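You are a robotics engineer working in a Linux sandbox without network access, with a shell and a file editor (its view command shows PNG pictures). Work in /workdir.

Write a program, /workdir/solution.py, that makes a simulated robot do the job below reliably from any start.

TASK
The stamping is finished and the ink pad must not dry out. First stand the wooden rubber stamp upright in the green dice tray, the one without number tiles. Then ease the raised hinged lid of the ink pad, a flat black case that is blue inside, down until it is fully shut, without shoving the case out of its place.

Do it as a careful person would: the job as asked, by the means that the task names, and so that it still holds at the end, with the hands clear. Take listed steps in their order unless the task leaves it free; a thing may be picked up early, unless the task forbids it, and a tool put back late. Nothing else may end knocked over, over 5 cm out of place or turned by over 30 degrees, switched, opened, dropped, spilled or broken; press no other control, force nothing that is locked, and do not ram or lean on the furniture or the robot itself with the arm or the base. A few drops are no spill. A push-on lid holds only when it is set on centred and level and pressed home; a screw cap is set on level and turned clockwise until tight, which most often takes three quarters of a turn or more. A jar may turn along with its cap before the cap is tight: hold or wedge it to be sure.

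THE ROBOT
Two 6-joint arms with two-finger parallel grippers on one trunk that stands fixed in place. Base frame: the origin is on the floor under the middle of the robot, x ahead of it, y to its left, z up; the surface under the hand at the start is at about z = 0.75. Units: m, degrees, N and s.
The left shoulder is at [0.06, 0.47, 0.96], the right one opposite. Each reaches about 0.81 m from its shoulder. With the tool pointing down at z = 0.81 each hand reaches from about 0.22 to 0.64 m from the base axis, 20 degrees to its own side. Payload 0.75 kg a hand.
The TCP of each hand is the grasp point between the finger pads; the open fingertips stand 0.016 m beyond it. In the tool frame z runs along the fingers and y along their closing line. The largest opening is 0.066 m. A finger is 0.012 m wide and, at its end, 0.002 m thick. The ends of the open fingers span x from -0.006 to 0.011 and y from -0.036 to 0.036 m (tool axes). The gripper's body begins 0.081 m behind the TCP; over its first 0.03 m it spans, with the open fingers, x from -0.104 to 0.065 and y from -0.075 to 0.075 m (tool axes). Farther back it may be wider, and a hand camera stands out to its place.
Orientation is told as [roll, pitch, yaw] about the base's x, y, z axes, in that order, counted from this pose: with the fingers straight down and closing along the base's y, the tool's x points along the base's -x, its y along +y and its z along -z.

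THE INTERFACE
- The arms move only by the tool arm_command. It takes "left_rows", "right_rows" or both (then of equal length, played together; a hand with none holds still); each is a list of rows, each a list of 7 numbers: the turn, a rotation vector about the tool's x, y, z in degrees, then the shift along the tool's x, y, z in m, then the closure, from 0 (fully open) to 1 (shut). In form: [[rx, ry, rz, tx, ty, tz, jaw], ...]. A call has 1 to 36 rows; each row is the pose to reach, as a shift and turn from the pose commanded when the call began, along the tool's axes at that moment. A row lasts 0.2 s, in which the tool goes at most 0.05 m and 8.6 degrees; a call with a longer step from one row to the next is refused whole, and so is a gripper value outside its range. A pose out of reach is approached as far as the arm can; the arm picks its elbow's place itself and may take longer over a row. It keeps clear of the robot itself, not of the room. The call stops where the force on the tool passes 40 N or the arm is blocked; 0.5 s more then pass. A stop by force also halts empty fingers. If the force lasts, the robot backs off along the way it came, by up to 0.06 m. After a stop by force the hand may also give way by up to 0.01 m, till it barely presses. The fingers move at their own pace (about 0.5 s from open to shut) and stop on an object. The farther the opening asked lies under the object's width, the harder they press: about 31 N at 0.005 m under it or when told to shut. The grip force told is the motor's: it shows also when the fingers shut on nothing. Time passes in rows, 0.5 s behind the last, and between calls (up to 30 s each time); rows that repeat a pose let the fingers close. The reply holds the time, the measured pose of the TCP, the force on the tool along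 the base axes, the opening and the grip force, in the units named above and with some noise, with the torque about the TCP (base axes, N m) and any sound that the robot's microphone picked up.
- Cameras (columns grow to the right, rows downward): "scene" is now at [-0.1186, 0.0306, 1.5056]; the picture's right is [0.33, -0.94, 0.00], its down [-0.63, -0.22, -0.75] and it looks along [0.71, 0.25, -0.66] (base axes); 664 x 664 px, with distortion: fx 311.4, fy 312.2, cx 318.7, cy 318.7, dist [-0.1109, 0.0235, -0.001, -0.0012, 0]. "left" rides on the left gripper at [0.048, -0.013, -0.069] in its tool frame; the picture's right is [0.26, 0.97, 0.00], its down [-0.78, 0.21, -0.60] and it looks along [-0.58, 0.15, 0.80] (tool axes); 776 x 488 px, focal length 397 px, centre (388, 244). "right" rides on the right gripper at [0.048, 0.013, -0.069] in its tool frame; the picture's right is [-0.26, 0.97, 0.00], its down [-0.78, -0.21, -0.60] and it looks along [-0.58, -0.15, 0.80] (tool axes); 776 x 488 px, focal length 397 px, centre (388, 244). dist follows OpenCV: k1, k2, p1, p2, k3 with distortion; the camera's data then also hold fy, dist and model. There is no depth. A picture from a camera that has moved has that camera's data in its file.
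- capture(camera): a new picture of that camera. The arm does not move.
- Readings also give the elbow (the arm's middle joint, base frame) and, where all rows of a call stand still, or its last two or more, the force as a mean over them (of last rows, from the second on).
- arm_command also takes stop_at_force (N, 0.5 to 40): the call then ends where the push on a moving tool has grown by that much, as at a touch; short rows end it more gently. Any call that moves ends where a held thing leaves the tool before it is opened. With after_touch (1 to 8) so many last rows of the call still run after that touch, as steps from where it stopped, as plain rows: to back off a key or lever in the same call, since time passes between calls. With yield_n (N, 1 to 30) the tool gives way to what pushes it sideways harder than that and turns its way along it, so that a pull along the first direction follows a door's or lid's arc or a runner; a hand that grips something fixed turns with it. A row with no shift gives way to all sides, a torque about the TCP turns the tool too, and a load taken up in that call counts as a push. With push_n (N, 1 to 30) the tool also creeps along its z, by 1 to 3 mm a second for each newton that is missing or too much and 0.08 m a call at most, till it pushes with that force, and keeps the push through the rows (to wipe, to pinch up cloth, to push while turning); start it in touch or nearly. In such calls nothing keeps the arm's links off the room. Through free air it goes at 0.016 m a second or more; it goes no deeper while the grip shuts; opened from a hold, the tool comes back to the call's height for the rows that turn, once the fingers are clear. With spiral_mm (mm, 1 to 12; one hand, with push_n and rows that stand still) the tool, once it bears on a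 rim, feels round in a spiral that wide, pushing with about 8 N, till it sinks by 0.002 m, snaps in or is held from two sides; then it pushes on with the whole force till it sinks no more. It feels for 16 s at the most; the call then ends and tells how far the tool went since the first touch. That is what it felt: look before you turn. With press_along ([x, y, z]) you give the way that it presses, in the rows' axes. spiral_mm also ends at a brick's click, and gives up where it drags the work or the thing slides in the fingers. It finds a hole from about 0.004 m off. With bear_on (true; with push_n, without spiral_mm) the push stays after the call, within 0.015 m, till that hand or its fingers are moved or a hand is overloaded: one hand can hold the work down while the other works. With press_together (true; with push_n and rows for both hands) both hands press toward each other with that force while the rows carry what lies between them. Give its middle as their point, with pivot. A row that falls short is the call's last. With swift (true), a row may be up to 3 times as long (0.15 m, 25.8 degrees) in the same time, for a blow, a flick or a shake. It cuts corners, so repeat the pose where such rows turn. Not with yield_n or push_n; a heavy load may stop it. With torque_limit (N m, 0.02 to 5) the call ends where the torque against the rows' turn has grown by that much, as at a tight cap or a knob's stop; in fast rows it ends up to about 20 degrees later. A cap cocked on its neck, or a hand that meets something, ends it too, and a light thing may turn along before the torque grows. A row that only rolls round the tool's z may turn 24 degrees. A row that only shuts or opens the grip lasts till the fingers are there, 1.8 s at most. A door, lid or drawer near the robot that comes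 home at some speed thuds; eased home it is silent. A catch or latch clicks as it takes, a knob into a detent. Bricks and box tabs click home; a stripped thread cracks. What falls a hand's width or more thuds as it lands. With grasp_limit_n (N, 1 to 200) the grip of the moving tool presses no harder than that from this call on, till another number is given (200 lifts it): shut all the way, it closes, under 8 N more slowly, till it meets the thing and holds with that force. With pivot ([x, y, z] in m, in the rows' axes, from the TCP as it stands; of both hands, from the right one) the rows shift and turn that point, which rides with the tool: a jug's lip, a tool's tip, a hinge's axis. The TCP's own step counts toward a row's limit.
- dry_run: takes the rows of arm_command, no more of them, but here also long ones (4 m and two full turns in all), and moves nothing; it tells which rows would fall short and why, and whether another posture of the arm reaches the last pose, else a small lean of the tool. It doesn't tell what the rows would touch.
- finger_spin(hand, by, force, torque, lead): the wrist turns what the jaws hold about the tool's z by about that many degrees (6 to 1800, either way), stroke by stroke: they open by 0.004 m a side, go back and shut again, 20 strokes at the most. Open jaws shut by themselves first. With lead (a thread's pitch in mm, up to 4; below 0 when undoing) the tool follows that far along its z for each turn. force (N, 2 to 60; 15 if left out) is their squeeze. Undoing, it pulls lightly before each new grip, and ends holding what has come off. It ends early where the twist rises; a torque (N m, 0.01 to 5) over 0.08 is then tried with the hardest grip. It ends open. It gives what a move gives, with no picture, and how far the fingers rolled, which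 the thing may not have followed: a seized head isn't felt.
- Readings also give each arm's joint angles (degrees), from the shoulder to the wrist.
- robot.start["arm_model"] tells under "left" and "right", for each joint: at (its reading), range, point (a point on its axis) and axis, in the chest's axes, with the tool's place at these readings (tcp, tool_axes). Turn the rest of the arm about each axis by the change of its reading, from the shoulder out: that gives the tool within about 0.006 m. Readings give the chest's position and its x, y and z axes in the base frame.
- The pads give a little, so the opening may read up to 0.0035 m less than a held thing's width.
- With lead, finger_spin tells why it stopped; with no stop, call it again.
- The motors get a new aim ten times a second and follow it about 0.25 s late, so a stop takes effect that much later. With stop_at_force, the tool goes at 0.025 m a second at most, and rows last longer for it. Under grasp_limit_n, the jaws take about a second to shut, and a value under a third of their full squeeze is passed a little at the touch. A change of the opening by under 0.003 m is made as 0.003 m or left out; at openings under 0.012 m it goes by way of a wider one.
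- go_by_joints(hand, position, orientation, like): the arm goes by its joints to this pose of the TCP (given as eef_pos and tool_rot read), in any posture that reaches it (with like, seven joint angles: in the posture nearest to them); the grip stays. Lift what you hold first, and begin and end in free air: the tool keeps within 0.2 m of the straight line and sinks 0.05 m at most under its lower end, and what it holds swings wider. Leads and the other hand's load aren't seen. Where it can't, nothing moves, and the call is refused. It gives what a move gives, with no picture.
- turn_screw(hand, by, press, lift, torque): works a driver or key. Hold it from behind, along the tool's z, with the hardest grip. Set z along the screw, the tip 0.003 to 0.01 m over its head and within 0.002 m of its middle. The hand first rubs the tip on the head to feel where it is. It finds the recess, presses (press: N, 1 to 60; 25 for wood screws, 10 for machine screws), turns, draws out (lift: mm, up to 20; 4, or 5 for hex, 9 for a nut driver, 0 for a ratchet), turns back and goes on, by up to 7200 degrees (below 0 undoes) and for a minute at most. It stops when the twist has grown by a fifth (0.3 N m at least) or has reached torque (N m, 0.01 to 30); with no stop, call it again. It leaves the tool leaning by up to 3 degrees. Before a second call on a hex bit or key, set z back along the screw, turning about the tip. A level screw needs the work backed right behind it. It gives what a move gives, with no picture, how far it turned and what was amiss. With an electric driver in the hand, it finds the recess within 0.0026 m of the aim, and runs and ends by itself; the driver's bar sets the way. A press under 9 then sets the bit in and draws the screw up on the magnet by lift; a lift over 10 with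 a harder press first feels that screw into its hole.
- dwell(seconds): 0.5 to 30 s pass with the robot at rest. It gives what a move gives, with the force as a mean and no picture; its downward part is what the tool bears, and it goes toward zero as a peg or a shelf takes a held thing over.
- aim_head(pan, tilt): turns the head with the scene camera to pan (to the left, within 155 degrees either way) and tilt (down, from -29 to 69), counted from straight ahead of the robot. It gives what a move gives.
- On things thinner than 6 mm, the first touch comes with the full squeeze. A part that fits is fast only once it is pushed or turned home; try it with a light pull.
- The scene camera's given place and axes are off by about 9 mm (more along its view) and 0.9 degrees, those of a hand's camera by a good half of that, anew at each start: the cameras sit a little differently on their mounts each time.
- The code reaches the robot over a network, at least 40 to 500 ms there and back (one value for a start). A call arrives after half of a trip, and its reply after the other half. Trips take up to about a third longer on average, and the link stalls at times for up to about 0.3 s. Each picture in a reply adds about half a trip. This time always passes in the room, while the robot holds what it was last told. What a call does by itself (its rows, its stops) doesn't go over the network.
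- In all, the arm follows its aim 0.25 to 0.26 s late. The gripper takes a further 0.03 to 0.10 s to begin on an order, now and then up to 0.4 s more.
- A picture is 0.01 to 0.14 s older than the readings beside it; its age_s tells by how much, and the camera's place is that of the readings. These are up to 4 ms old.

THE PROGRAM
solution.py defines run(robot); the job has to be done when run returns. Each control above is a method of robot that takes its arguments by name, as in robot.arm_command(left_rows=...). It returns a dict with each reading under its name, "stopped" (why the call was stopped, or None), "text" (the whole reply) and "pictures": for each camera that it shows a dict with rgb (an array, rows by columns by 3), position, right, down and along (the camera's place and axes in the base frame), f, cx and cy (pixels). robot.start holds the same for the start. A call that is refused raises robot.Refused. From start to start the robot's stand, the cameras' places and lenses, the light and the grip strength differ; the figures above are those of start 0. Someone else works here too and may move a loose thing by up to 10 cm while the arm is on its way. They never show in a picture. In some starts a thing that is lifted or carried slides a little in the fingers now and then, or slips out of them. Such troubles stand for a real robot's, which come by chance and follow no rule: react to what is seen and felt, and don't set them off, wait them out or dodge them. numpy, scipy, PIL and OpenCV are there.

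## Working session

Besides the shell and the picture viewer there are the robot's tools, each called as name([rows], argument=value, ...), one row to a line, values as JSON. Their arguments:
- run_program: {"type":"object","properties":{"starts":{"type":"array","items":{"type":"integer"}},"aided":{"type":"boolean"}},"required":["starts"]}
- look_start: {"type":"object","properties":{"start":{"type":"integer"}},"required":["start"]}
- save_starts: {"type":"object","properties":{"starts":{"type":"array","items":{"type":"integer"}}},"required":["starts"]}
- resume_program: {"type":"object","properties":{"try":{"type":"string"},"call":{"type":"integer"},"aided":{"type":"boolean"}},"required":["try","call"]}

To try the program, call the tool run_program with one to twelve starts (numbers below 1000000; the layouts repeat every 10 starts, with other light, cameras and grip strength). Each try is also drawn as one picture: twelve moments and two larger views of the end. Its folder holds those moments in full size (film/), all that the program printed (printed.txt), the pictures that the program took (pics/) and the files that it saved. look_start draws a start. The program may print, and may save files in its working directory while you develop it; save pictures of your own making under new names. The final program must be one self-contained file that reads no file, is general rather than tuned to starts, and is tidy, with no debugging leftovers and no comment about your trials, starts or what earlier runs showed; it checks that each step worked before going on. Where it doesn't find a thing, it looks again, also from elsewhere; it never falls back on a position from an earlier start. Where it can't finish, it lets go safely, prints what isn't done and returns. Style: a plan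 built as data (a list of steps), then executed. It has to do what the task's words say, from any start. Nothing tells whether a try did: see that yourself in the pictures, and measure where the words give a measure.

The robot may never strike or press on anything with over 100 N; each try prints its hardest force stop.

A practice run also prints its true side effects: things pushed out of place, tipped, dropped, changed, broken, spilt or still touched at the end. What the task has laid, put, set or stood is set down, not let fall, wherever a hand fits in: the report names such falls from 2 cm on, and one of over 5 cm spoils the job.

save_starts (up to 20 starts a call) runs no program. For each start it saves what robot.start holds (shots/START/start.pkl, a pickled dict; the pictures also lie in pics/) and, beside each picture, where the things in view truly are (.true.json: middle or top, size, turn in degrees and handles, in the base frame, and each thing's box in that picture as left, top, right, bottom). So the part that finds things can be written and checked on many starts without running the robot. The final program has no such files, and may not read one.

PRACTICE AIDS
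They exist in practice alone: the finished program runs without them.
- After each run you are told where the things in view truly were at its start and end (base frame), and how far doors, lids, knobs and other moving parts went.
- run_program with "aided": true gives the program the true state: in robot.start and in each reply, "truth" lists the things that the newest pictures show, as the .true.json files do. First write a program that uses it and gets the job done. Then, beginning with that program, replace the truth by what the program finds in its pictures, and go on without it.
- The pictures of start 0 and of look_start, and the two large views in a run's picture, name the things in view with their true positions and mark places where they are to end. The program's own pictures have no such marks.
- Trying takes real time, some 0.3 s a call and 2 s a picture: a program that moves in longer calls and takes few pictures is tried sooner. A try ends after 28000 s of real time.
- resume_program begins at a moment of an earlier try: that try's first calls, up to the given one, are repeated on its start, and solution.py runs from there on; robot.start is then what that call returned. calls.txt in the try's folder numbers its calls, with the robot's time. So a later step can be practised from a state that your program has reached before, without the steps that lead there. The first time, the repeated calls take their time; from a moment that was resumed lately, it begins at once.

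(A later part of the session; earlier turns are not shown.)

```bash
cd /workdir; cat > summ.py <<'E'
import json,pickle,sys,glob
for s in sorted(int(x.split('/')[1]) for x in glob.glob('shots/*')):
    d=pickle.load(open(f'shots/{s}/start.pkl','rb'))
    t=json.load(open(f'shots/{s}/pics/000_scene.true.json'))['things']
    print('==',s,d['left_eef_pos'],d['right_eef_pos'],d['head pan, tilt'],d['chest position'],d['pictures']['scene']['position'],d['pictures']['scene']['rgb'].shape, d['pictures']['scene']['f'],d['pictures']['left']['f'])
    for x in t:
        if x['name'] in('rubber stamp','dice tray','ink pad','ink pad lid'):
            print('   ',{k:v for k,v in x.items() if k not in('box','moves','shut_open')})
    print('    others',[(x['name'],x['centre'][:2]) for x in t if x['name'] not in('rubber stamp','dice tray','ink pad','ink pad lid')])
E
python3 summ.py
```

```text
== 0 [0.3303, 0.1265, 0.984] [0.314, -0.1636, 1.0403] [19.1, 41.6] [-0.0, -0.0001, 0.96] [-0.1186  0.0306  1.5056] (664, 664, 3) 311.4 397.4
    {'name': 'rubber stamp', 'centre': [0.37, -0.04, 0.801], 'size': [0.062, 0.032, 0.078], 'yaw': 0.0, 'tilt': 0, 'foot_top_z': [0.762, 0.84], 'handles': [[0.37, -0.04, 0.823]]}
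    {'name': 'dice tray', 'top': [0.4, 0.17, 0.756], 'size': [0.2, 0.15], 'yaw': -2.0}
    {'name': 'ink pad lid', 'centre': [0.37, 0.014, 0.792], 'handles': [[0.37, 0.028, 0.828]], 'axis': [-1.0, 0.0, 0.0], 'pivot': [0.37, -0.003, 0.759], 'now': 111.3}
    {'name': 'dice tray', 'centre': [0.4, 0.17, 0.769], 'size': [0.24, 0.19, 0.038], 'yaw': 0.0, 'tilt': 0, 'foot_top_z': [0.75, 0.788]}
    {'name': 'ink pad', 'centre': [0.37, -0.04, 0.756], 'size': [0.11, 0.072, 0.012], 'yaw': 0.0, 'tilt': 0, 'foot_top_z': [0.75, 0.762]}
    others [('blue die', [0.662, 0.158]), ('blue die', [0.661, 0.177]), ('pen cap', [0.65, 0.274]), ('folded card leaf', [0.651, 0.303]), ('dice tower', [0.38, -0.51]), ('folded card', [0.658, 0.301]), ('black sketch pen', [0.659, 0.331])]
== 1 [0.3323, 0.1225, 1.0365] [0.444, -0.3175, 1.0283] [-6.9, 53.7] [0.0001, -0.0, 0.9599] [-0.1267 -0.0097  1.4869] (664, 664, 3) 314.3 397.4
    {'name': 'rubber stamp', 'centre': [0.32, -0.09, 0.801], 'size': [0.062, 0.032, 0.078], 'yaw': 0.0, 'tilt': 0, 'foot_top_z': [0.762, 0.84], 'handles': [[0.32, -0.09, 0.823]]}
    {'name': 'dice tray', 'top': [0.35, 0.12, 0.756], 'size': [0.2, 0.15], 'yaw': -2.0}
    {'name': 'ink pad lid', 'centre': [0.32, -0.036, 0.792], 'handles': [[0.32, -0.022, 0.828]], 'axis': [-1.0, 0.0, 0.0], 'pivot': [0.32, -0.053, 0.759], 'now': 111.3}
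    {'name': 'dice tray', 'centre': [0.35, 0.12, 0.769], 'size': [0.24, 0.19, 0.038], 'yaw': 0.0, 'tilt': 0, 'foot_top_z': [0.75, 0.788]}
    {'name': 'ink pad', 'centre': [0.32, -0.09, 0.756], 'size': [0.11, 0.072, 0.012], 'yaw': 0.0, 'tilt': 0, 'foot_top_z': [0.75, 0.762]}
    others [('dice tower', [0.33, -0.56]), ('blue die', [0.611, 0.127]), ('blue die', [0.612, 0.108]), ('pen cap', [0.6, 0.224]), ('card box tongue', [0.694, -0.136]), ('folded card leaf', [0.601, 0.253]), ('card box', [0.724, -0.177]), ('folded card', [0.608, 0.251]), ('black sketch pen', [0.609, 0.281]), ('dice cage', [0.71, -0.644])]
== 2 [0.2897, 0.0176, 1.0616] [0.328, -0.3038, 1.0202] [-7.7, 63.7] [-0.0001, -0.0001, 0.9599] [-0.1397 -0.009   1.4739] (664, 664, 3) 371.2 397.4
    {'name': 'rubber stamp', 'centre': [0.37, -0.14, 0.801], 'size': [0.062, 0.032, 0.078], 'yaw': 0.0, 'tilt': 0, 'foot_top_z': [0.762, 0.84], 'handles': [[0.37, -0.14, 0.823]]}
    {'name': 'dice tray', 'top': [0.4, 0.07, 0.756], 'size': [0.2, 0.15], 'yaw': -2.0}
    {'name': 'ink pad lid', 'centre': [0.37, -0.086, 0.792], 'handles': [[0.37, -0.072, 0.828]], 'axis': [-1.0, 0.0, 0.0], 'pivot': [0.37, -0.104, 0.759], 'now': 111.3}
    {'name': 'ink pad', 'centre': [0.37, -0.14, 0.756], 'size': [0.11, 0.072, 0.012], 'yaw': 0.0, 'tilt': 0, 'foot_top_z': [0.75, 0.762]}
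    {'name': 'dice tray', 'centre': [0.4, 0.07, 0.769], 'size': [0.24, 0.19, 0.038], 'yaw': 0.0, 'tilt': 0, 'foot_top_z': [0.75, 0.788]}
    others [('dice tower', [0.38, -0.61])]
== 3 [0.3437, 0.0871, 1.0318] [0.3727, -0.1887, 1.0115] [12.8, 47.9] [0.0001, 0.0001, 0.9601] [-0.1218  0.0194  1.4954] (664, 664, 3) 404.6 397.4
    {'name': 'rubber stamp', 'centre': [0.37, -0.09, 0.801], 'size': [0.062, 0.032, 0.078], 'yaw': 0.0, 'tilt': 0, 'foot_top_z': [0.762, 0.84], 'handles': [[0.37, -0.09, 0.823]]}
    {'name': 'dice tray', 'top': [0.4, 0.12, 0.756], 'size': [0.2, 0.15], 'yaw': -2.0}
    {'name': 'ink pad lid', 'centre': [0.37, -0.036, 0.792], 'handles': [[0.37, -0.022, 0.828]], 'axis': [-1.0, 0.0, 0.0], 'pivot': [0.37, -0.054, 0.759], 'now': 111.3}
    {'name': 'ink pad', 'centre': [0.37, -0.09, 0.756], 'size': [0.11, 0.072, 0.012], 'yaw': 0.0, 'tilt': 0, 'foot_top_z': [0.75, 0.762]}
    {'name': 'dice tray', 'centre': [0.4, 0.12, 0.769], 'size': [0.24, 0.19, 0.038], 'yaw': 0.0, 'tilt': 0, 'foot_top_z': [0.75, 0.788]}
    others [('blue die', [0.662, 0.108]), ('blue die', [0.661, 0.127]), ('dice tower', [0.38, -0.56]), ('pen cap', [0.651, 0.224]), ('card box right tab', [0.724, -0.156]), ('folded card leaf', [0.651, 0.253]), ('card box tongue', [0.744, -0.136])]
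== 4 [0.3193, 0.1536, 1.0469] [0.3286, -0.1313, 1.0134] [24.3, 66.0] [-0.0001, 0.0001, 0.96] [-0.148   0.0266  1.4713] (664, 664, 3) 302.3 397.4
    {'name': 'rubber stamp', 'centre': [0.37, -0.04, 0.801], 'size': [0.062, 0.032, 0.078], 'yaw': 0.0, 'tilt': 0, 'foot_top_z': [0.762, 0.84], 'handles': [[0.37, -0.04, 0.823]]}
    {'name': 'dice tray', 'top': [0.4, 0.17, 0.756], 'size': [0.2, 0.15], 'yaw': -2.0}
    {'name': 'ink pad lid', 'centre': [0.37, 0.014, 0.792], 'handles': [[0.37, 0.028, 0.828]], 'axis': [-1.0, 0.0, 0.0], 'pivot': [0.37, -0.004, 0.759], 'now': 111.3}
    {'name': 'ink pad', 'centre': [0.37, -0.04, 0.756], 'size': [0.11, 0.072, 0.012], 'yaw': 0.0, 'tilt': 0, 'foot_top_z': [0.75, 0.762]}
    {'name': 'dice tray', 'centre': [0.4, 0.17, 0.769], 'size': [0.24, 0.19, 0.038], 'yaw': 0.0, 'tilt': 0, 'foot_top_z': [0.75, 0.788]}
    others [('dice tower', [0.38, -0.51]), ('blue die', [0.661, 0.177]), ('blue die', [0.662, 0.158])]
== 5 [0.3321, 0.1231, 1.0505] [0.3697, -0.2666, 1.0293] [-5.7, 54.1] [0.0001, -0.0001, 0.96] [-0.1269 -0.008   1.4864] (664, 664, 3) 357.9 397.4
    {'name': 'rubber stamp', 'centre': [0.32, -0.09, 0.801], 'size': [0.062, 0.032, 0.078], 'yaw': 0.0, 'tilt': 0, 'foot_top_z': [0.762, 0.84], 'handles': [[0.32, -0.09, 0.823]]}
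    {'name': 'dice tray', 'top': [0.35, 0.12, 0.756], 'size': [0.2, 0.15], 'yaw': -2.0}
    {'name': 'ink pad lid', 'centre': [0.32, -0.036, 0.792], 'handles': [[0.32, -0.022, 0.828]], 'axis': [-1.0, 0.0, 0.0], 'pivot': [0.32, -0.053, 0.759], 'now': 111.3}
    {'name': 'dice tray', 'centre': [0.35, 0.12, 0.769], 'size': [0.24, 0.19, 0.038], 'yaw': 0.0, 'tilt': 0, 'foot_top_z': [0.75, 0.788]}
    {'name': 'ink pad', 'centre': [0.32, -0.09, 0.756], 'size': [0.11, 0.072, 0.012], 'yaw': 0.0, 'tilt': 0, 'foot_top_z': [0.75, 0.762]}
    others [('dice tower', [0.33, -0.56]), ('blue die', [0.611, 0.127]), ('blue die', [0.612, 0.108]), ('pen cap', [0.6, 0.224]), ('folded card leaf', [0.601, 0.253]), ('card box right tab', [0.674, -0.156]), ('folded card', [0.608, 0.251]), ('card box tongue', [0.694, -0.136]), ('black sketch pen', [0.609, 0.281]), ('card box flap', [0.693, -0.135])]
== 6 [0.3498, 0.0572, 1.0272] [0.3892, -0.318, 1.0183] [0.7, 46.3] [0.0001, 0.0, 0.9601] [-1.1800e-01  1.1000e-03  1.4979e+00] (664, 664, 3) 376.1 397.4
    {'name': 'rubber stamp', 'centre': [0.37, -0.14, 0.801], 'size': [0.062, 0.032, 0.078], 'yaw': 0.0, 'tilt': 0, 'foot_top_z': [0.762, 0.84], 'handles': [[0.37, -0.14, 0.823]]}
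    {'name': 'dice tray', 'top': [0.4, 0.07, 0.756], 'size': [0.2, 0.15], 'yaw': -2.0}
    {'name': 'ink pad lid', 'centre': [0.37, -0.086, 0.792], 'handles': [[0.37, -0.072, 0.828]], 'axis': [-1.0, 0.0, 0.0], 'pivot': [0.37, -0.104, 0.759], 'now': 111.3}
    {'name': 'dice tray', 'centre': [0.4, 0.07, 0.769], 'size': [0.24, 0.19, 0.038], 'yaw': 0.0, 'tilt': 0, 'foot_top_z': [0.75, 0.788]}
    {'name': 'ink pad', 'centre': [0.37, -0.14, 0.756], 'size': [0.11, 0.072, 0.012], 'yaw': 0.0, 'tilt': 0, 'foot_top_z': [0.75, 0.762]}
    others [('dice tower', [0.38, -0.61]), ('blue die', [0.662, 0.058]), ('blue die', [0.661, 0.077]), ('pen cap', [0.65, 0.174]), ('folded card leaf', [0.651, 0.203]), ('card box right tab', [0.724, -0.206]), ('folded card', [0.658, 0.201])]
== 7 [0.3403, 0.0992, 1.0125] [0.3217, -0.1484, 1.0197] [-11.5, 42.9] [0.0, 0.0001, 0.96] [-0.1165 -0.0184  1.5034] (664, 664, 3) 313.6 397.4
    {'name': 'rubber stamp', 'centre': [0.37, -0.09, 0.801], 'size': [0.062, 0.032, 0.078], 'yaw': 0.0, 'tilt': 0, 'foot_top_z': [0.762, 0.84], 'handles': [[0.37, -0.09, 0.823]]}
    {'name': 'dice tray', 'top': [0.4, 0.12, 0.756], 'size': [0.2, 0.15], 'yaw': -2.0}
    {'name': 'ink pad lid', 'centre': [0.37, -0.036, 0.792], 'handles': [[0.37, -0.022, 0.828]], 'axis': [-1.0, 0.0, 0.0], 'pivot': [0.37, -0.053, 0.759], 'now': 111.3}
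    {'name': 'dice tray', 'centre': [0.4, 0.12, 0.769], 'size': [0.24, 0.19, 0.038], 'yaw': 0.0, 'tilt': 0, 'foot_top_z': [0.75, 0.788]}
    {'name': 'ink pad', 'centre': [0.37, -0.09, 0.756], 'size': [0.11, 0.072, 0.012], 'yaw': 0.0, 'tilt': 0, 'foot_top_z': [0.75, 0.762]}
    others [('blue die', [0.662, 0.108]), ('blue die', [0.661, 0.127]), ('pen cap', [0.65, 0.224]), ('folded card leaf', [0.651, 0.253]), ('folded card', [0.658, 0.251])]
== 8 [0.3325, 0.1223, 1.0318] [0.3135, -0.1651, 1.0638] [16.7, 57.5] [-0.0002, 0.0001, 0.9601] [-0.1339  0.022   1.4817] (664, 664, 3) 314.3 397.4
    {'name': 'rubber stamp', 'centre': [0.37, -0.04, 0.801], 'size': [0.062, 0.032, 0.078], 'yaw': 0.0, 'tilt': 0, 'foot_top_z': [0.762, 0.84], 'handles': [[0.37, -0.04, 0.823]]}
    {'name': 'dice tray', 'top': [0.4, 0.17, 0.756], 'size': [0.2, 0.15], 'yaw': -2.0}
    {'name': 'ink pad lid', 'centre': [0.37, 0.014, 0.792], 'handles': [[0.37, 0.028, 0.828]], 'axis': [-1.0, 0.0, 0.0], 'pivot': [0.37, -0.004, 0.759], 'now': 111.3}
    {'name': 'dice tray', 'centre': [0.4, 0.17, 0.769], 'size': [0.24, 0.19, 0.038], 'yaw': 0.0, 'tilt': 0, 'foot_top_z': [0.75, 0.788]}
    {'name': 'ink pad', 'centre': [0.37, -0.04, 0.756], 'size': [0.11, 0.072, 0.012], 'yaw': 0.0, 'tilt': 0, 'foot_top_z': [0.75, 0.762]}
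    others [('blue die', [0.662, 0.158]), ('blue die', [0.661, 0.177]), ('dice tower', [0.38, -0.51]), ('pen cap', [0.651, 0.274])]
== 9 [0.337, 0.1098, 0.9919] [0.3845, -0.2776, 1.0455] [1.8, 54.5] [0.0002, 0.0001, 0.9601] [-0.127   0.0025  1.4858] (664, 664, 3) 355.7 397.4
    {'name': 'rubber stamp', 'centre': [0.32, -0.09, 0.801], 'size': [0.062, 0.032, 0.078], 'yaw': 0.0, 'tilt': 0, 'foot_top_z': [0.762, 0.84], 'handles': [[0.32, -0.09, 0.823]]}
    {'name': 'dice tray', 'top': [0.35, 0.12, 0.756], 'size': [0.2, 0.15], 'yaw': -2.0}
    {'name': 'ink pad lid', 'centre': [0.32, -0.036, 0.792], 'handles': [[0.32, -0.022, 0.828]], 'axis': [-1.0, 0.0, 0.0], 'pivot': [0.32, -0.053, 0.759], 'now': 111.3}
    {'name': 'dice tray', 'centre': [0.35, 0.12, 0.769], 'size': [0.24, 0.19, 0.038], 'yaw': 0.0, 'tilt': 0, 'foot_top_z': [0.75, 0.788]}
    {'name': 'ink pad', 'centre': [0.32, -0.09, 0.756], 'size': [0.11, 0.072, 0.012], 'yaw': 0.0, 'tilt': 0, 'foot_top_z': [0.75, 0.762]}
    others [('dice tower', [0.33, -0.56]), ('blue die', [0.611, 0.127]), ('blue die', [0.612, 0.108]), ('pen cap', [0.6, 0.224]), ('folded card leaf', [0.601, 0.253]), ('folded card', [0.608, 0.251]), ('black sketch pen', [0.609, 0.281]), ('card box right tab', [0.674, -0.156]), ('playing card', [0.707, 0.116]), ('playing card', [0.706, 0.116]), ('playing card', [0.706, 0.117])]
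== 10 [0.3126, 0.1656, 1.0507] [0.3275, -0.1339, 1.0267] [12.2, 44.8] [0.0001, -0.0001, 0.9601] [-0.1184  0.0192  1.5004] (664, 664, 3) 396.3 397.4
    {'name': 'rubber stamp', 'centre': [0.37, -0.04, 0.801], 'size': [0.062, 0.032, 0.078], 'yaw': 0.0, 'tilt': 0, 'foot_top_z': [0.762, 0.84], 'handles': [[0.37, -0.04, 0.823]]}
    {'name': 'dice tray', 'top': [0.4, 0.17, 0.756], 'size': [0.2, 0.15], 'yaw': -2.0}
    {'name': 'ink pad lid', 'centre': [0.37, 0.014, 0.792], 'handles': [[0.37, 0.028, 0.828]], 'axis': [-1.0, 0.0, 0.0], 'pivot': [0.37, -0.004, 0.759], 'now': 111.3}
    {'name': 'ink pad', 'centre': [0.37, -0.04, 0.756], 'size': [0.11, 0.072, 0.012], 'yaw': 0.0, 'tilt': 0, 'foot_top_z': [0.75, 0.762]}
    {'name': 'dice tray', 'centre': [0.4, 0.17, 0.769], 'size': [0.24, 0.19, 0.038], 'yaw': 0.0, 'tilt': 0, 'foot_top_z': [0.75, 0.788]}
    others [('dice tower', [0.38, -0.51])]
== 11 [0.3899, 0.1503, 0.9819] [0.4209, -0.3087, 1.022] [-2.7, 68.8] [0.0, -0.0001, 0.9599] [-0.1465 -0.0028  1.4683] (664, 664, 3) 299.5 397.4
    {'name': 'rubber stamp', 'centre': [0.32, -0.09, 0.801], 'size': [0.062, 0.032, 0.078], 'yaw': 0.0, 'tilt': 0, 'foot_top_z': [0.762, 0.84], 'handles': [[0.32, -0.09, 0.823]]}
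    {'name': 'dice tray', 'top': [0.35, 0.12, 0.756], 'size': [0.2, 0.15], 'yaw': -2.0}
    {'name': 'ink pad lid', 'centre': [0.32, -0.036, 0.792], 'handles': [[0.32, -0.022, 0.828]], 'axis': [-1.0, 0.0, 0.0], 'pivot': [0.32, -0.053, 0.759], 'now': 111.3}
    {'name': 'dice tray', 'centre': [0.35, 0.12, 0.769], 'size': [0.24, 0.19, 0.038], 'yaw': 0.0, 'tilt': 0, 'foot_top_z': [0.75, 0.788]}
    {'name': 'ink pad', 'centre': [0.32, -0.09, 0.756], 'size': [0.11, 0.072, 0.012], 'yaw': 0.0, 'tilt': 0, 'foot_top_z': [0.75, 0.762]}
    others [('blue die', [0.611, 0.127]), ('blue die', [0.612, 0.108]), ('pen cap', [0.6, 0.224]), ('folded card leaf', [0.601, 0.253]), ('dice tower', [0.33, -0.56]), ('folded card', [0.608, 0.251]), ('black sketch pen', [0.609, 0.281]), ('playing card', [0.707, 0.116]), ('playing card', [0.706, 0.116]), ('playing card', [0.706, 0.116]), ('playing card', [0.706, 0.116])]
== 12 [0.3499, 0.0525, 0.9609] [0.4806, -0.3256, 0.9675] [-0.9, 57.5] [-0.0, -0.0, 0.96] [-1.3070e-01 -1.1000e-03  1.4817e+00] (664, 664, 3) 326.5 397.4
    {'name': 'rubber stamp', 'centre': [0.37, -0.14, 0.801], 'size': [0.062, 0.032, 0.078], 'yaw': 0.0, 'tilt': 0, 'foot_top_z': [0.762, 0.84], 'handles': [[0.37, -0.14, 0.823]]}
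    {'name': 'dice tray', 'top': [0.4, 0.07, 0.756], 'size': [0.2, 0.15], 'yaw': -2.0}
    {'name': 'ink pad lid', 'centre': [0.37, -0.086, 0.792], 'handles': [[0.37, -0.072, 0.828]], 'axis': [-1.0, 0.0, 0.0], 'pivot': [0.37, -0.104, 0.759], 'now': 111.3}
    {'name': 'dice tray', 'centre': [0.4, 0.07, 0.769], 'size': [0.24, 0.19, 0.038], 'yaw': 0.0, 'tilt': 0, 'foot_top_z': [0.75, 0.788]}
    {'name': 'ink pad', 'centre': [0.37, -0.14, 0.756], 'size': [0.11, 0.072, 0.012], 'yaw': 0.0, 'tilt': 0, 'foot_top_z': [0.75, 0.762]}
    others [('dice tower', [0.38, -0.61]), ('card box right tab', [0.724, -0.206]), ('card box tongue', [0.744, -0.186]), ('card box flap', [0.743, -0.185]), ('blue die', [0.661, 0.077]), ('card box', [0.774, -0.227]), ('blue die', [0.662, 0.058]), ('pen cap', [0.65, 0.174]), ('folded card leaf', [0.651, 0.203]), ('folded card', [0.658, 0.201]), ('black sketch pen', [0.659, 0.231])]
== 13 [0.3313, 0.1264, 1.0263] [0.3771, -0.1804, 0.9979] [7.0, 44.5] [0.0, -0.0, 0.96] [-0.1168  0.011   1.5008] (664, 664, 3) 414.9 397.4
    {'name': 'rubber stamp', 'centre': [0.37, -0.09, 0.801], 'size': [0.062, 0.032, 0.078], 'yaw': 0.0, 'tilt': 0, 'foot_top_z': [0.762, 0.84], 'handles': [[0.37, -0.09, 0.823]]}
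    {'name': 'dice tray', 'top': [0.4, 0.12, 0.756], 'size': [0.2, 0.15], 'yaw': -2.0}
    {'name': 'ink pad lid', 'centre': [0.37, -0.036, 0.792], 'handles': [[0.37, -0.022, 0.828]], 'axis': [-1.0, 0.0, 0.0], 'pivot': [0.37, -0.054, 0.759], 'now': 111.3}
    {'name': 'ink pad', 'centre': [0.37, -0.09, 0.756], 'size': [0.11, 0.072, 0.012], 'yaw': 0.0, 'tilt': 0, 'foot_top_z': [0.75, 0.762]}
    {'name': 'dice tray', 'centre': [0.4, 0.12, 0.769], 'size': [0.24, 0.19, 0.038], 'yaw': 0.0, 'tilt': 0, 'foot_top_z': [0.75, 0.788]}
    others [('blue die', [0.661, 0.127]), ('blue die', [0.662, 0.108]), ('dice tower', [0.38, -0.56]), ('card box right tab', [0.724, -0.156]), ('pen cap', [0.651, 0.224]), ('folded card leaf', [0.651, 0.253]), ('card box tongue', [0.744, -0.136])]
== 14 [0.325, 0.1418, 1.0499] [0.3853, -0.1616, 0.9759] [4.6, 53.5] [-0.0001, -0.0001, 0.9599] [-0.126   0.0065  1.4872] (664, 664, 3) 361.7 397.4
    {'name': 'rubber stamp', 'centre': [0.37, -0.04, 0.801], 'size': [0.062, 0.032, 0.078], 'yaw': 0.0, 'tilt': 0, 'foot_top_z': [0.762, 0.84], 'handles': [[0.37, -0.04, 0.823]]}
    {'name': 'dice tray', 'top': [0.4, 0.17, 0.756], 'size': [0.2, 0.15], 'yaw': -2.0}
    {'name': 'ink pad lid', 'centre': [0.37, 0.014, 0.792], 'handles': [[0.37, 0.028, 0.828]], 'axis': [-1.0, 0.0, 0.0], 'pivot': [0.37, -0.004, 0.759], 'now': 111.3}
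    {'name': 'ink pad', 'centre': [0.37, -0.04, 0.756], 'size': [0.11, 0.072, 0.012], 'yaw': 0.0, 'tilt': 0, 'foot_top_z': [0.75, 0.762]}
    {'name': 'dice tray', 'centre': [0.4, 0.17, 0.769], 'size': [0.24, 0.19, 0.038], 'yaw': 0.0, 'tilt': 0, 'foot_top_z': [0.75, 0.788]}
    others [('dice tower', [0.38, -0.51]), ('card box right tab', [0.724, -0.106]), ('card box tongue', [0.744, -0.086]), ('card box flap', [0.743, -0.085]), ('card box', [0.774, -0.127]), ('blue die', [0.662, 0.158]), ('blue die', [0.661, 0.177])]
== 15 [0.3456, 0.0757, 0.9778] [0.3589, -0.2149, 1.0212] [-2.3, 64.1] [-0.0, 0.0, 0.96] [-0.1397 -0.0027  1.4735] (664, 664, 3) 385.0 397.4
    {'name': 'rubber stamp', 'centre': [0.32, -0.09, 0.801], 'size': [0.062, 0.032, 0.078], 'yaw': 0.0, 'tilt': 0, 'foot_top_z': [0.762, 0.84], 'handles': [[0.32, -0.09, 0.823]]}
    {'name': 'dice tray', 'top': [0.35, 0.12, 0.756], 'size': [0.2, 0.15], 'yaw': -2.0}
    {'name': 'ink pad lid', 'centre': [0.32, -0.036, 0.792], 'handles': [[0.32, -0.022, 0.828]], 'axis': [-1.0, 0.0, 0.0], 'pivot': [0.32, -0.054, 0.759], 'now': 111.3}
    {'name': 'dice tray', 'centre': [0.35, 0.12, 0.769], 'size': [0.24, 0.19, 0.038], 'yaw': 0.0, 'tilt': 0, 'foot_top_z': [0.75, 0.788]}
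    {'name': 'ink pad', 'centre': [0.32, -0.09, 0.756], 'size': [0.11, 0.072, 0.012], 'yaw': 0.0, 'tilt': 0, 'foot_top_z': [0.75, 0.762]}
    others [('blue die', [0.612, 0.108]), ('blue die', [0.611, 0.127]), ('pen cap', [0.601, 0.224]), ('folded card leaf', [0.601, 0.253]), ('folded card', [0.608, 0.251]), ('dice tower', [0.33, -0.56]), ('black sketch pen', [0.609, 0.281]), ('card box right tab', [0.674, -0.156]), ('playing card', [0.707, 0.116]), ('playing card', [0.706, 0.116]), ('playing card', [0.706, 0.116])]
== 16 [0.3514, 0.0405, 0.9868] [0.3667, -0.2671, 0.9574] [-14.3, 50.4] [-0.0002, 0.0001, 0.96] [-0.1249 -0.0209  1.4918] (664, 664, 3) 346.0 397.4
    {'name': 'rubber stamp', 'centre': [0.37, -0.14, 0.801], 'size': [0.062, 0.032, 0.078], 'yaw': 0.0, 'tilt': 0, 'foot_top_z': [0.762, 0.84], 'handles': [[0.37, -0.14, 0.823]]}
    {'name': 'dice tray', 'top': [0.4, 0.07, 0.756], 'size': [0.2, 0.15], 'yaw': -2.0}
    {'name': 'ink pad lid', 'centre': [0.37, -0.086, 0.792], 'handles': [[0.37, -0.072, 0.828]], 'axis': [-1.0, 0.0, 0.0], 'pivot': [0.37, -0.103, 0.759], 'now': 111.3}
    {'name': 'dice tray', 'centre': [0.4, 0.07, 0.769], 'size': [0.24, 0.19, 0.038], 'yaw': 0.0, 'tilt': 0, 'foot_top_z': [0.75, 0.788]}
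    {'name': 'ink pad', 'centre': [0.37, -0.14, 0.756], 'size': [0.11, 0.072, 0.012], 'yaw': 0.0, 'tilt': 0, 'foot_top_z': [0.75, 0.762]}
    others [('dice tower', [0.38, -0.61]), ('blue die', [0.662, 0.058]), ('blue die', [0.661, 0.077]), ('pen cap', [0.65, 0.174]), ('folded card leaf', [0.651, 0.203]), ('card box right tab', [0.724, -0.206]), ('folded card', [0.658, 0.201]), ('card box tongue', [0.744, -0.186]), ('card box flap', [0.743, -0.185]), ('black sketch pen', [0.659, 0.231])]
== 17 [0.3888, 0.154, 0.9797] [0.3593, -0.2146, 1.047] [16.2, 58.5] [0.0, 0.0, 0.9602] [-0.1349  0.021   1.4804] (664, 664, 3) 345.4 397.4
    {'name': 'rubber stamp', 'centre': [0.37, -0.09, 0.801], 'size': [0.062, 0.032, 0.078], 'yaw': 0.0, 'tilt': 0, 'foot_top_z': [0.762, 0.84], 'handles': [[0.37, -0.09, 0.823]]}
    {'name': 'dice tray', 'top': [0.4, 0.12, 0.756], 'size': [0.2, 0.15], 'yaw': -2.0}
    {'name': 'ink pad lid', 'centre': [0.37, -0.036, 0.792], 'handles': [[0.37, -0.022, 0.828]], 'axis': [-1.0, 0.0, 0.0], 'pivot': [0.37, -0.053, 0.759], 'now': 111.3}
    {'name': 'dice tray', 'centre': [0.4, 0.12, 0.769], 'size': [0.24, 0.19, 0.038], 'yaw': 0.0, 'tilt': 0, 'foot_top_z': [0.75, 0.788]}
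    {'name': 'ink pad', 'centre': [0.37, -0.09, 0.756], 'size': [0.11, 0.072, 0.012], 'yaw': 0.0, 'tilt': 0, 'foot_top_z': [0.75, 0.762]}
    others [('blue die', [0.661, 0.127]), ('pen cap', [0.65, 0.224]), ('blue die', [0.662, 0.108]), ('folded card leaf', [0.651, 0.253]), ('folded card', [0.658, 0.251]), ('black sketch pen', [0.659, 0.281]), ('dice tower', [0.38, -0.56]), ('playing card', [0.757, 0.116]), ('playing card', [0.756, 0.116]), ('playing card', [0.757, 0.116]), ('playing card', [0.756, 0.116])]
== 18 [0.3258, 0.1397, 1.0214] [0.4233, -0.2188, 0.9917] [11.5, 50.4] [-0.0002, 0.0001, 0.96] [-0.1239  0.0169  1.4918] (664, 664, 3) 340.9 397.4
    {'name': 'rubber stamp', 'centre': [0.37, -0.04, 0.801], 'size': [0.062, 0.032, 0.078], 'yaw': 0.0, 'tilt': 0, 'foot_top_z': [0.762, 0.84], 'handles': [[0.37, -0.04, 0.823]]}
    {'name': 'dice tray', 'top': [0.4, 0.17, 0.756], 'size': [0.2, 0.15], 'yaw': -2.0}
    {'name': 'ink pad lid', 'centre': [0.37, 0.014, 0.792], 'handles': [[0.37, 0.028, 0.828]], 'axis': [-1.0, 0.0, 0.0], 'pivot': [0.37, -0.004, 0.759], 'now': 111.3}
    {'name': 'dice tray', 'centre': [0.4, 0.17, 0.769], 'size': [0.24, 0.19, 0.038], 'yaw': 0.0, 'tilt': 0, 'foot_top_z': [0.75, 0.788]}
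    {'name': 'ink pad', 'centre': [0.37, -0.04, 0.756], 'size': [0.11, 0.072, 0.012], 'yaw': 0.0, 'tilt': 0, 'foot_top_z': [0.75, 0.762]}
    others [('dice tower', [0.38, -0.51]), ('card box right tab', [0.724, -0.106]), ('card box tongue', [0.744, -0.086]), ('card box flap', [0.743, -0.085]), ('blue die', [0.662, 0.158]), ('blue die', [0.661, 0.177]), ('card box', [0.774, -0.127]), ('pen cap', [0.651, 0.274]), ('folded card leaf', [0.651, 0.303])]
== 19 [0.3342, 0.118, 1.0423] [0.3955, -0.2774, 0.9867] [19.2, 54.5] [0.0001, -0.0, 0.9599] [-0.1315  0.0263  1.4858] (664, 664, 3) 318.7 397.4
    {'name': 'rubber stamp', 'centre': [0.32, -0.09, 0.801], 'size': [0.062, 0.032, 0.078], 'yaw': 0.0, 'tilt': 0, 'foot_top_z': [0.762, 0.84], 'handles': [[0.32, -0.09, 0.823]]}
    {'name': 'dice tray', 'top': [0.35, 0.12, 0.756], 'size': [0.2, 0.15], 'yaw': -2.0}
    {'name': 'ink pad lid', 'centre': [0.32, -0.036, 0.792], 'handles': [[0.32, -0.022, 0.828]], 'axis': [-1.0, 0.0, 0.0], 'pivot': [0.32, -0.054, 0.759], 'now': 111.3}
    {'name': 'dice tray', 'centre': [0.35, 0.12, 0.769], 'size': [0.24, 0.19, 0.038], 'yaw': 0.0, 'tilt': 0, 'foot_top_z': [0.75, 0.788]}
    {'name': 'ink pad', 'centre': [0.32, -0.09, 0.756], 'size': [0.11, 0.072, 0.012], 'yaw': 0.0, 'tilt': 0, 'foot_top_z': [0.75, 0.762]}
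    others [('dice tower', [0.33, -0.56]), ('card box right tab', [0.674, -0.156]), ('blue die', [0.611, 0.127]), ('blue die', [0.612, 0.108]), ('card box tongue', [0.694, -0.136]), ('card box flap', [0.693, -0.135]), ('pen cap', [0.601, 0.224]), ('folded card leaf', [0.601, 0.253]), ('card box', [0.724, -0.177]), ('folded card', [0.608, 0.251]), ('black sketch pen', [0.609, 0.281])]
```

```bash
cd /workdir; mkdir -p view; python3 -c "
import cv2,numpy as np
for k in range(2):
  for h,(a,b) in enumerate([(0,6),(6,10)]):
    ims=[cv2.imread(f'shots/{s+10*k}/pics/000_scene.png') for s in range(a,b)]
    ims=[cv2.resize(i,(664,664)) for i in ims]
    n=len(ims)//2
    cv2.imwrite(f'view/scenes{k}{h}.png',np.vstack([np.hstack(ims[:n]),np.hstack(ims[n:])]))
"
```

```text
(no output)
```

View /workdir/view/scenes00.png

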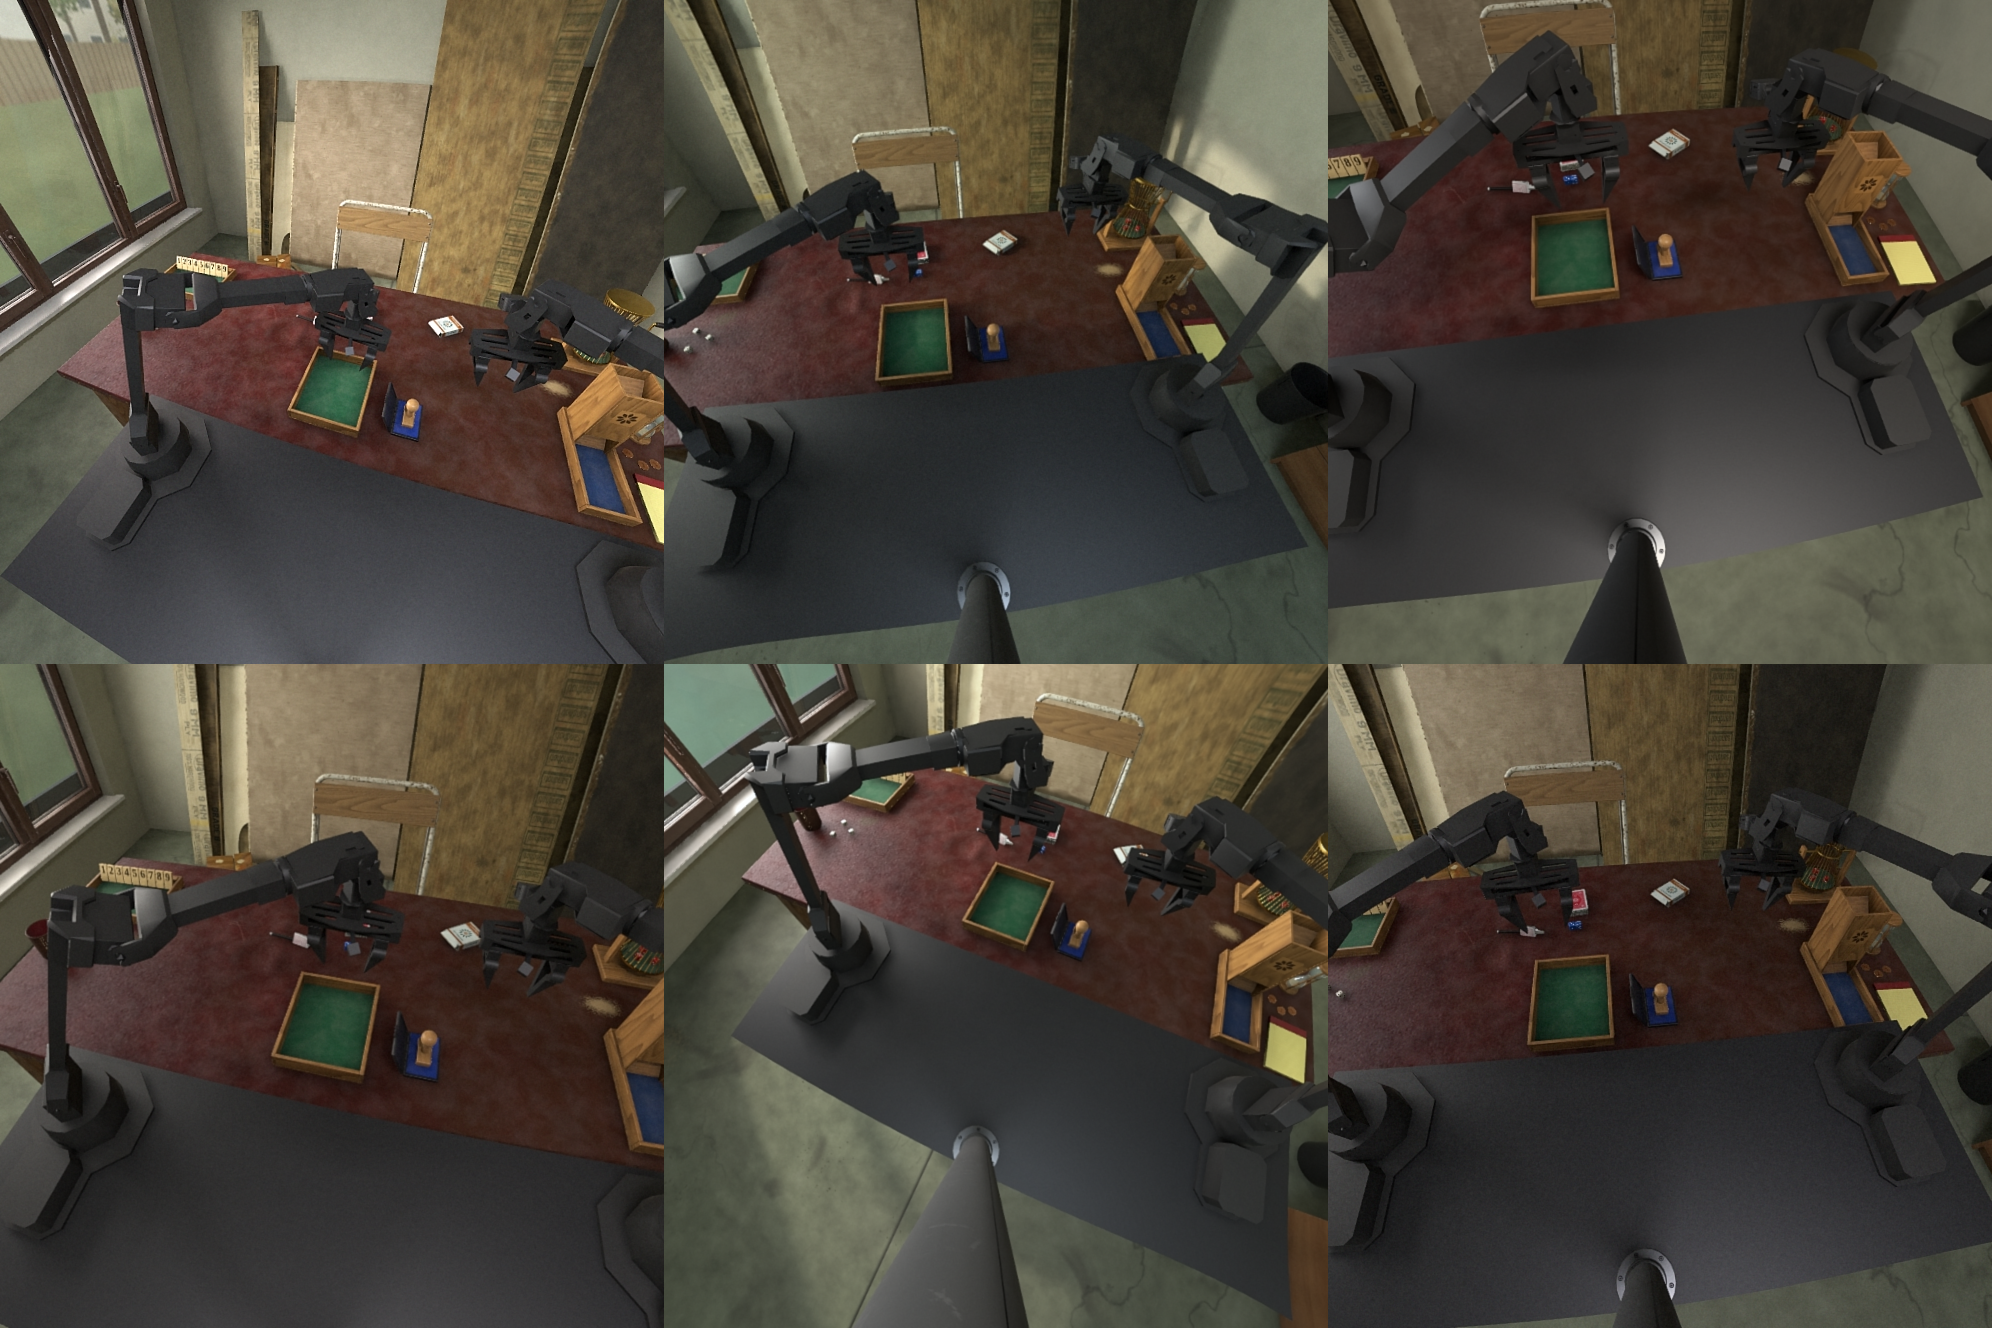

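View /workdir/view/scenes01.png

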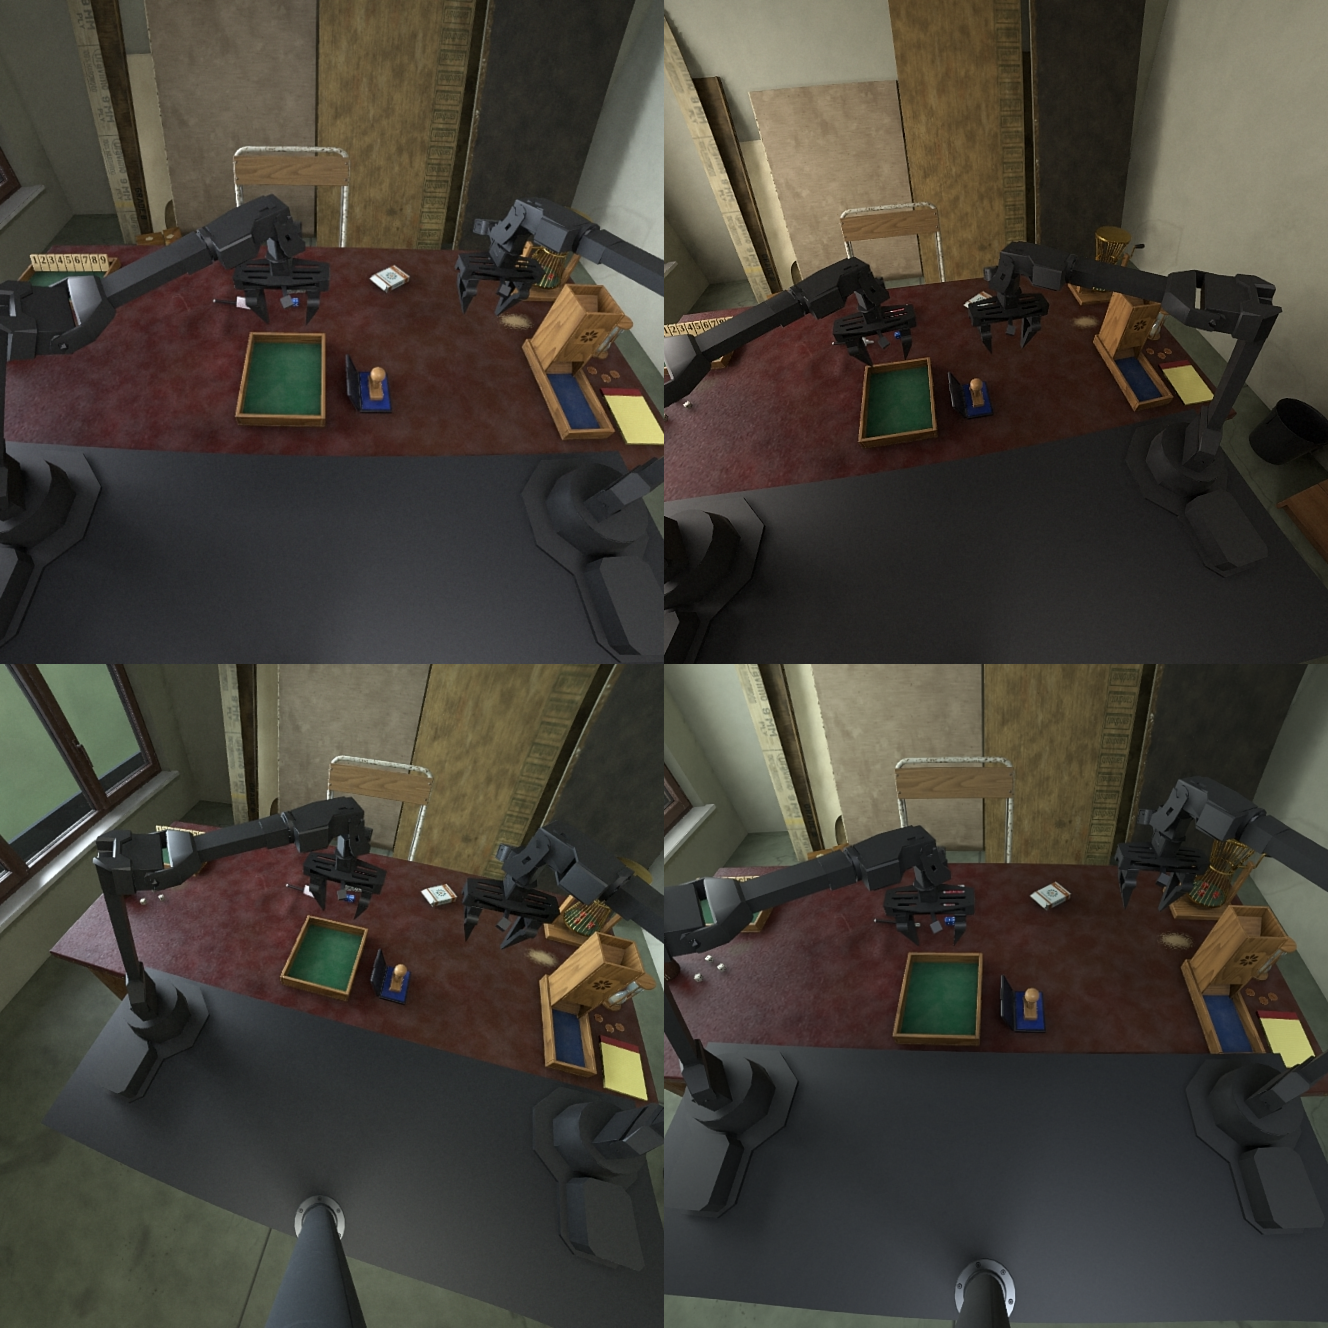

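```bash
cd /workdir; python3 -c "
import cv2,numpy as np,json
out=[]
for s in range(20):
  for c in ('left','right'):
    t=json.load(open(f'shots/{s}/pics/000_{c}.true.json'))['things']
    b=[x['box'] for x in t if x['name'] in('ink pad','ink pad lid','rubber stamp') and 'box' in x]
    if len(b)==3:
        b=np.array(b); l,tp,r,bt=b[:,0].min(),b[:,1].min(),b[:,2].max(),b[:,3].max()
        if l>0 and tp>0 and r<775:
            im=cv2.imread(f'shots/{s}/pics/000_{c}.png')
            cx,cy=(l+r)//2,(tp+bt)//2
            p=cv2.getRectSubPix(im,(220,180),(float(cx),float(cy)))
            p=cv2.resize(p,None,fx=2.2,fy=2.2,interpolation=cv2.INTER_CUBIC)
            cv2.putText(p,f'{s}{c}',(5,20),0,0.7,(0,255,255),2)
            out.append(p); print(s,c,l,tp,r,bt)
while len(out)%3: out.append(out[0]*0)
out=out[:9]
cv2.imwrite('view/z.png',np.vstack([np.hstack(out[i:i+3]) for i in range(0,len(out),3)]))
"
```

```text
7 right 404 15 584 171
```

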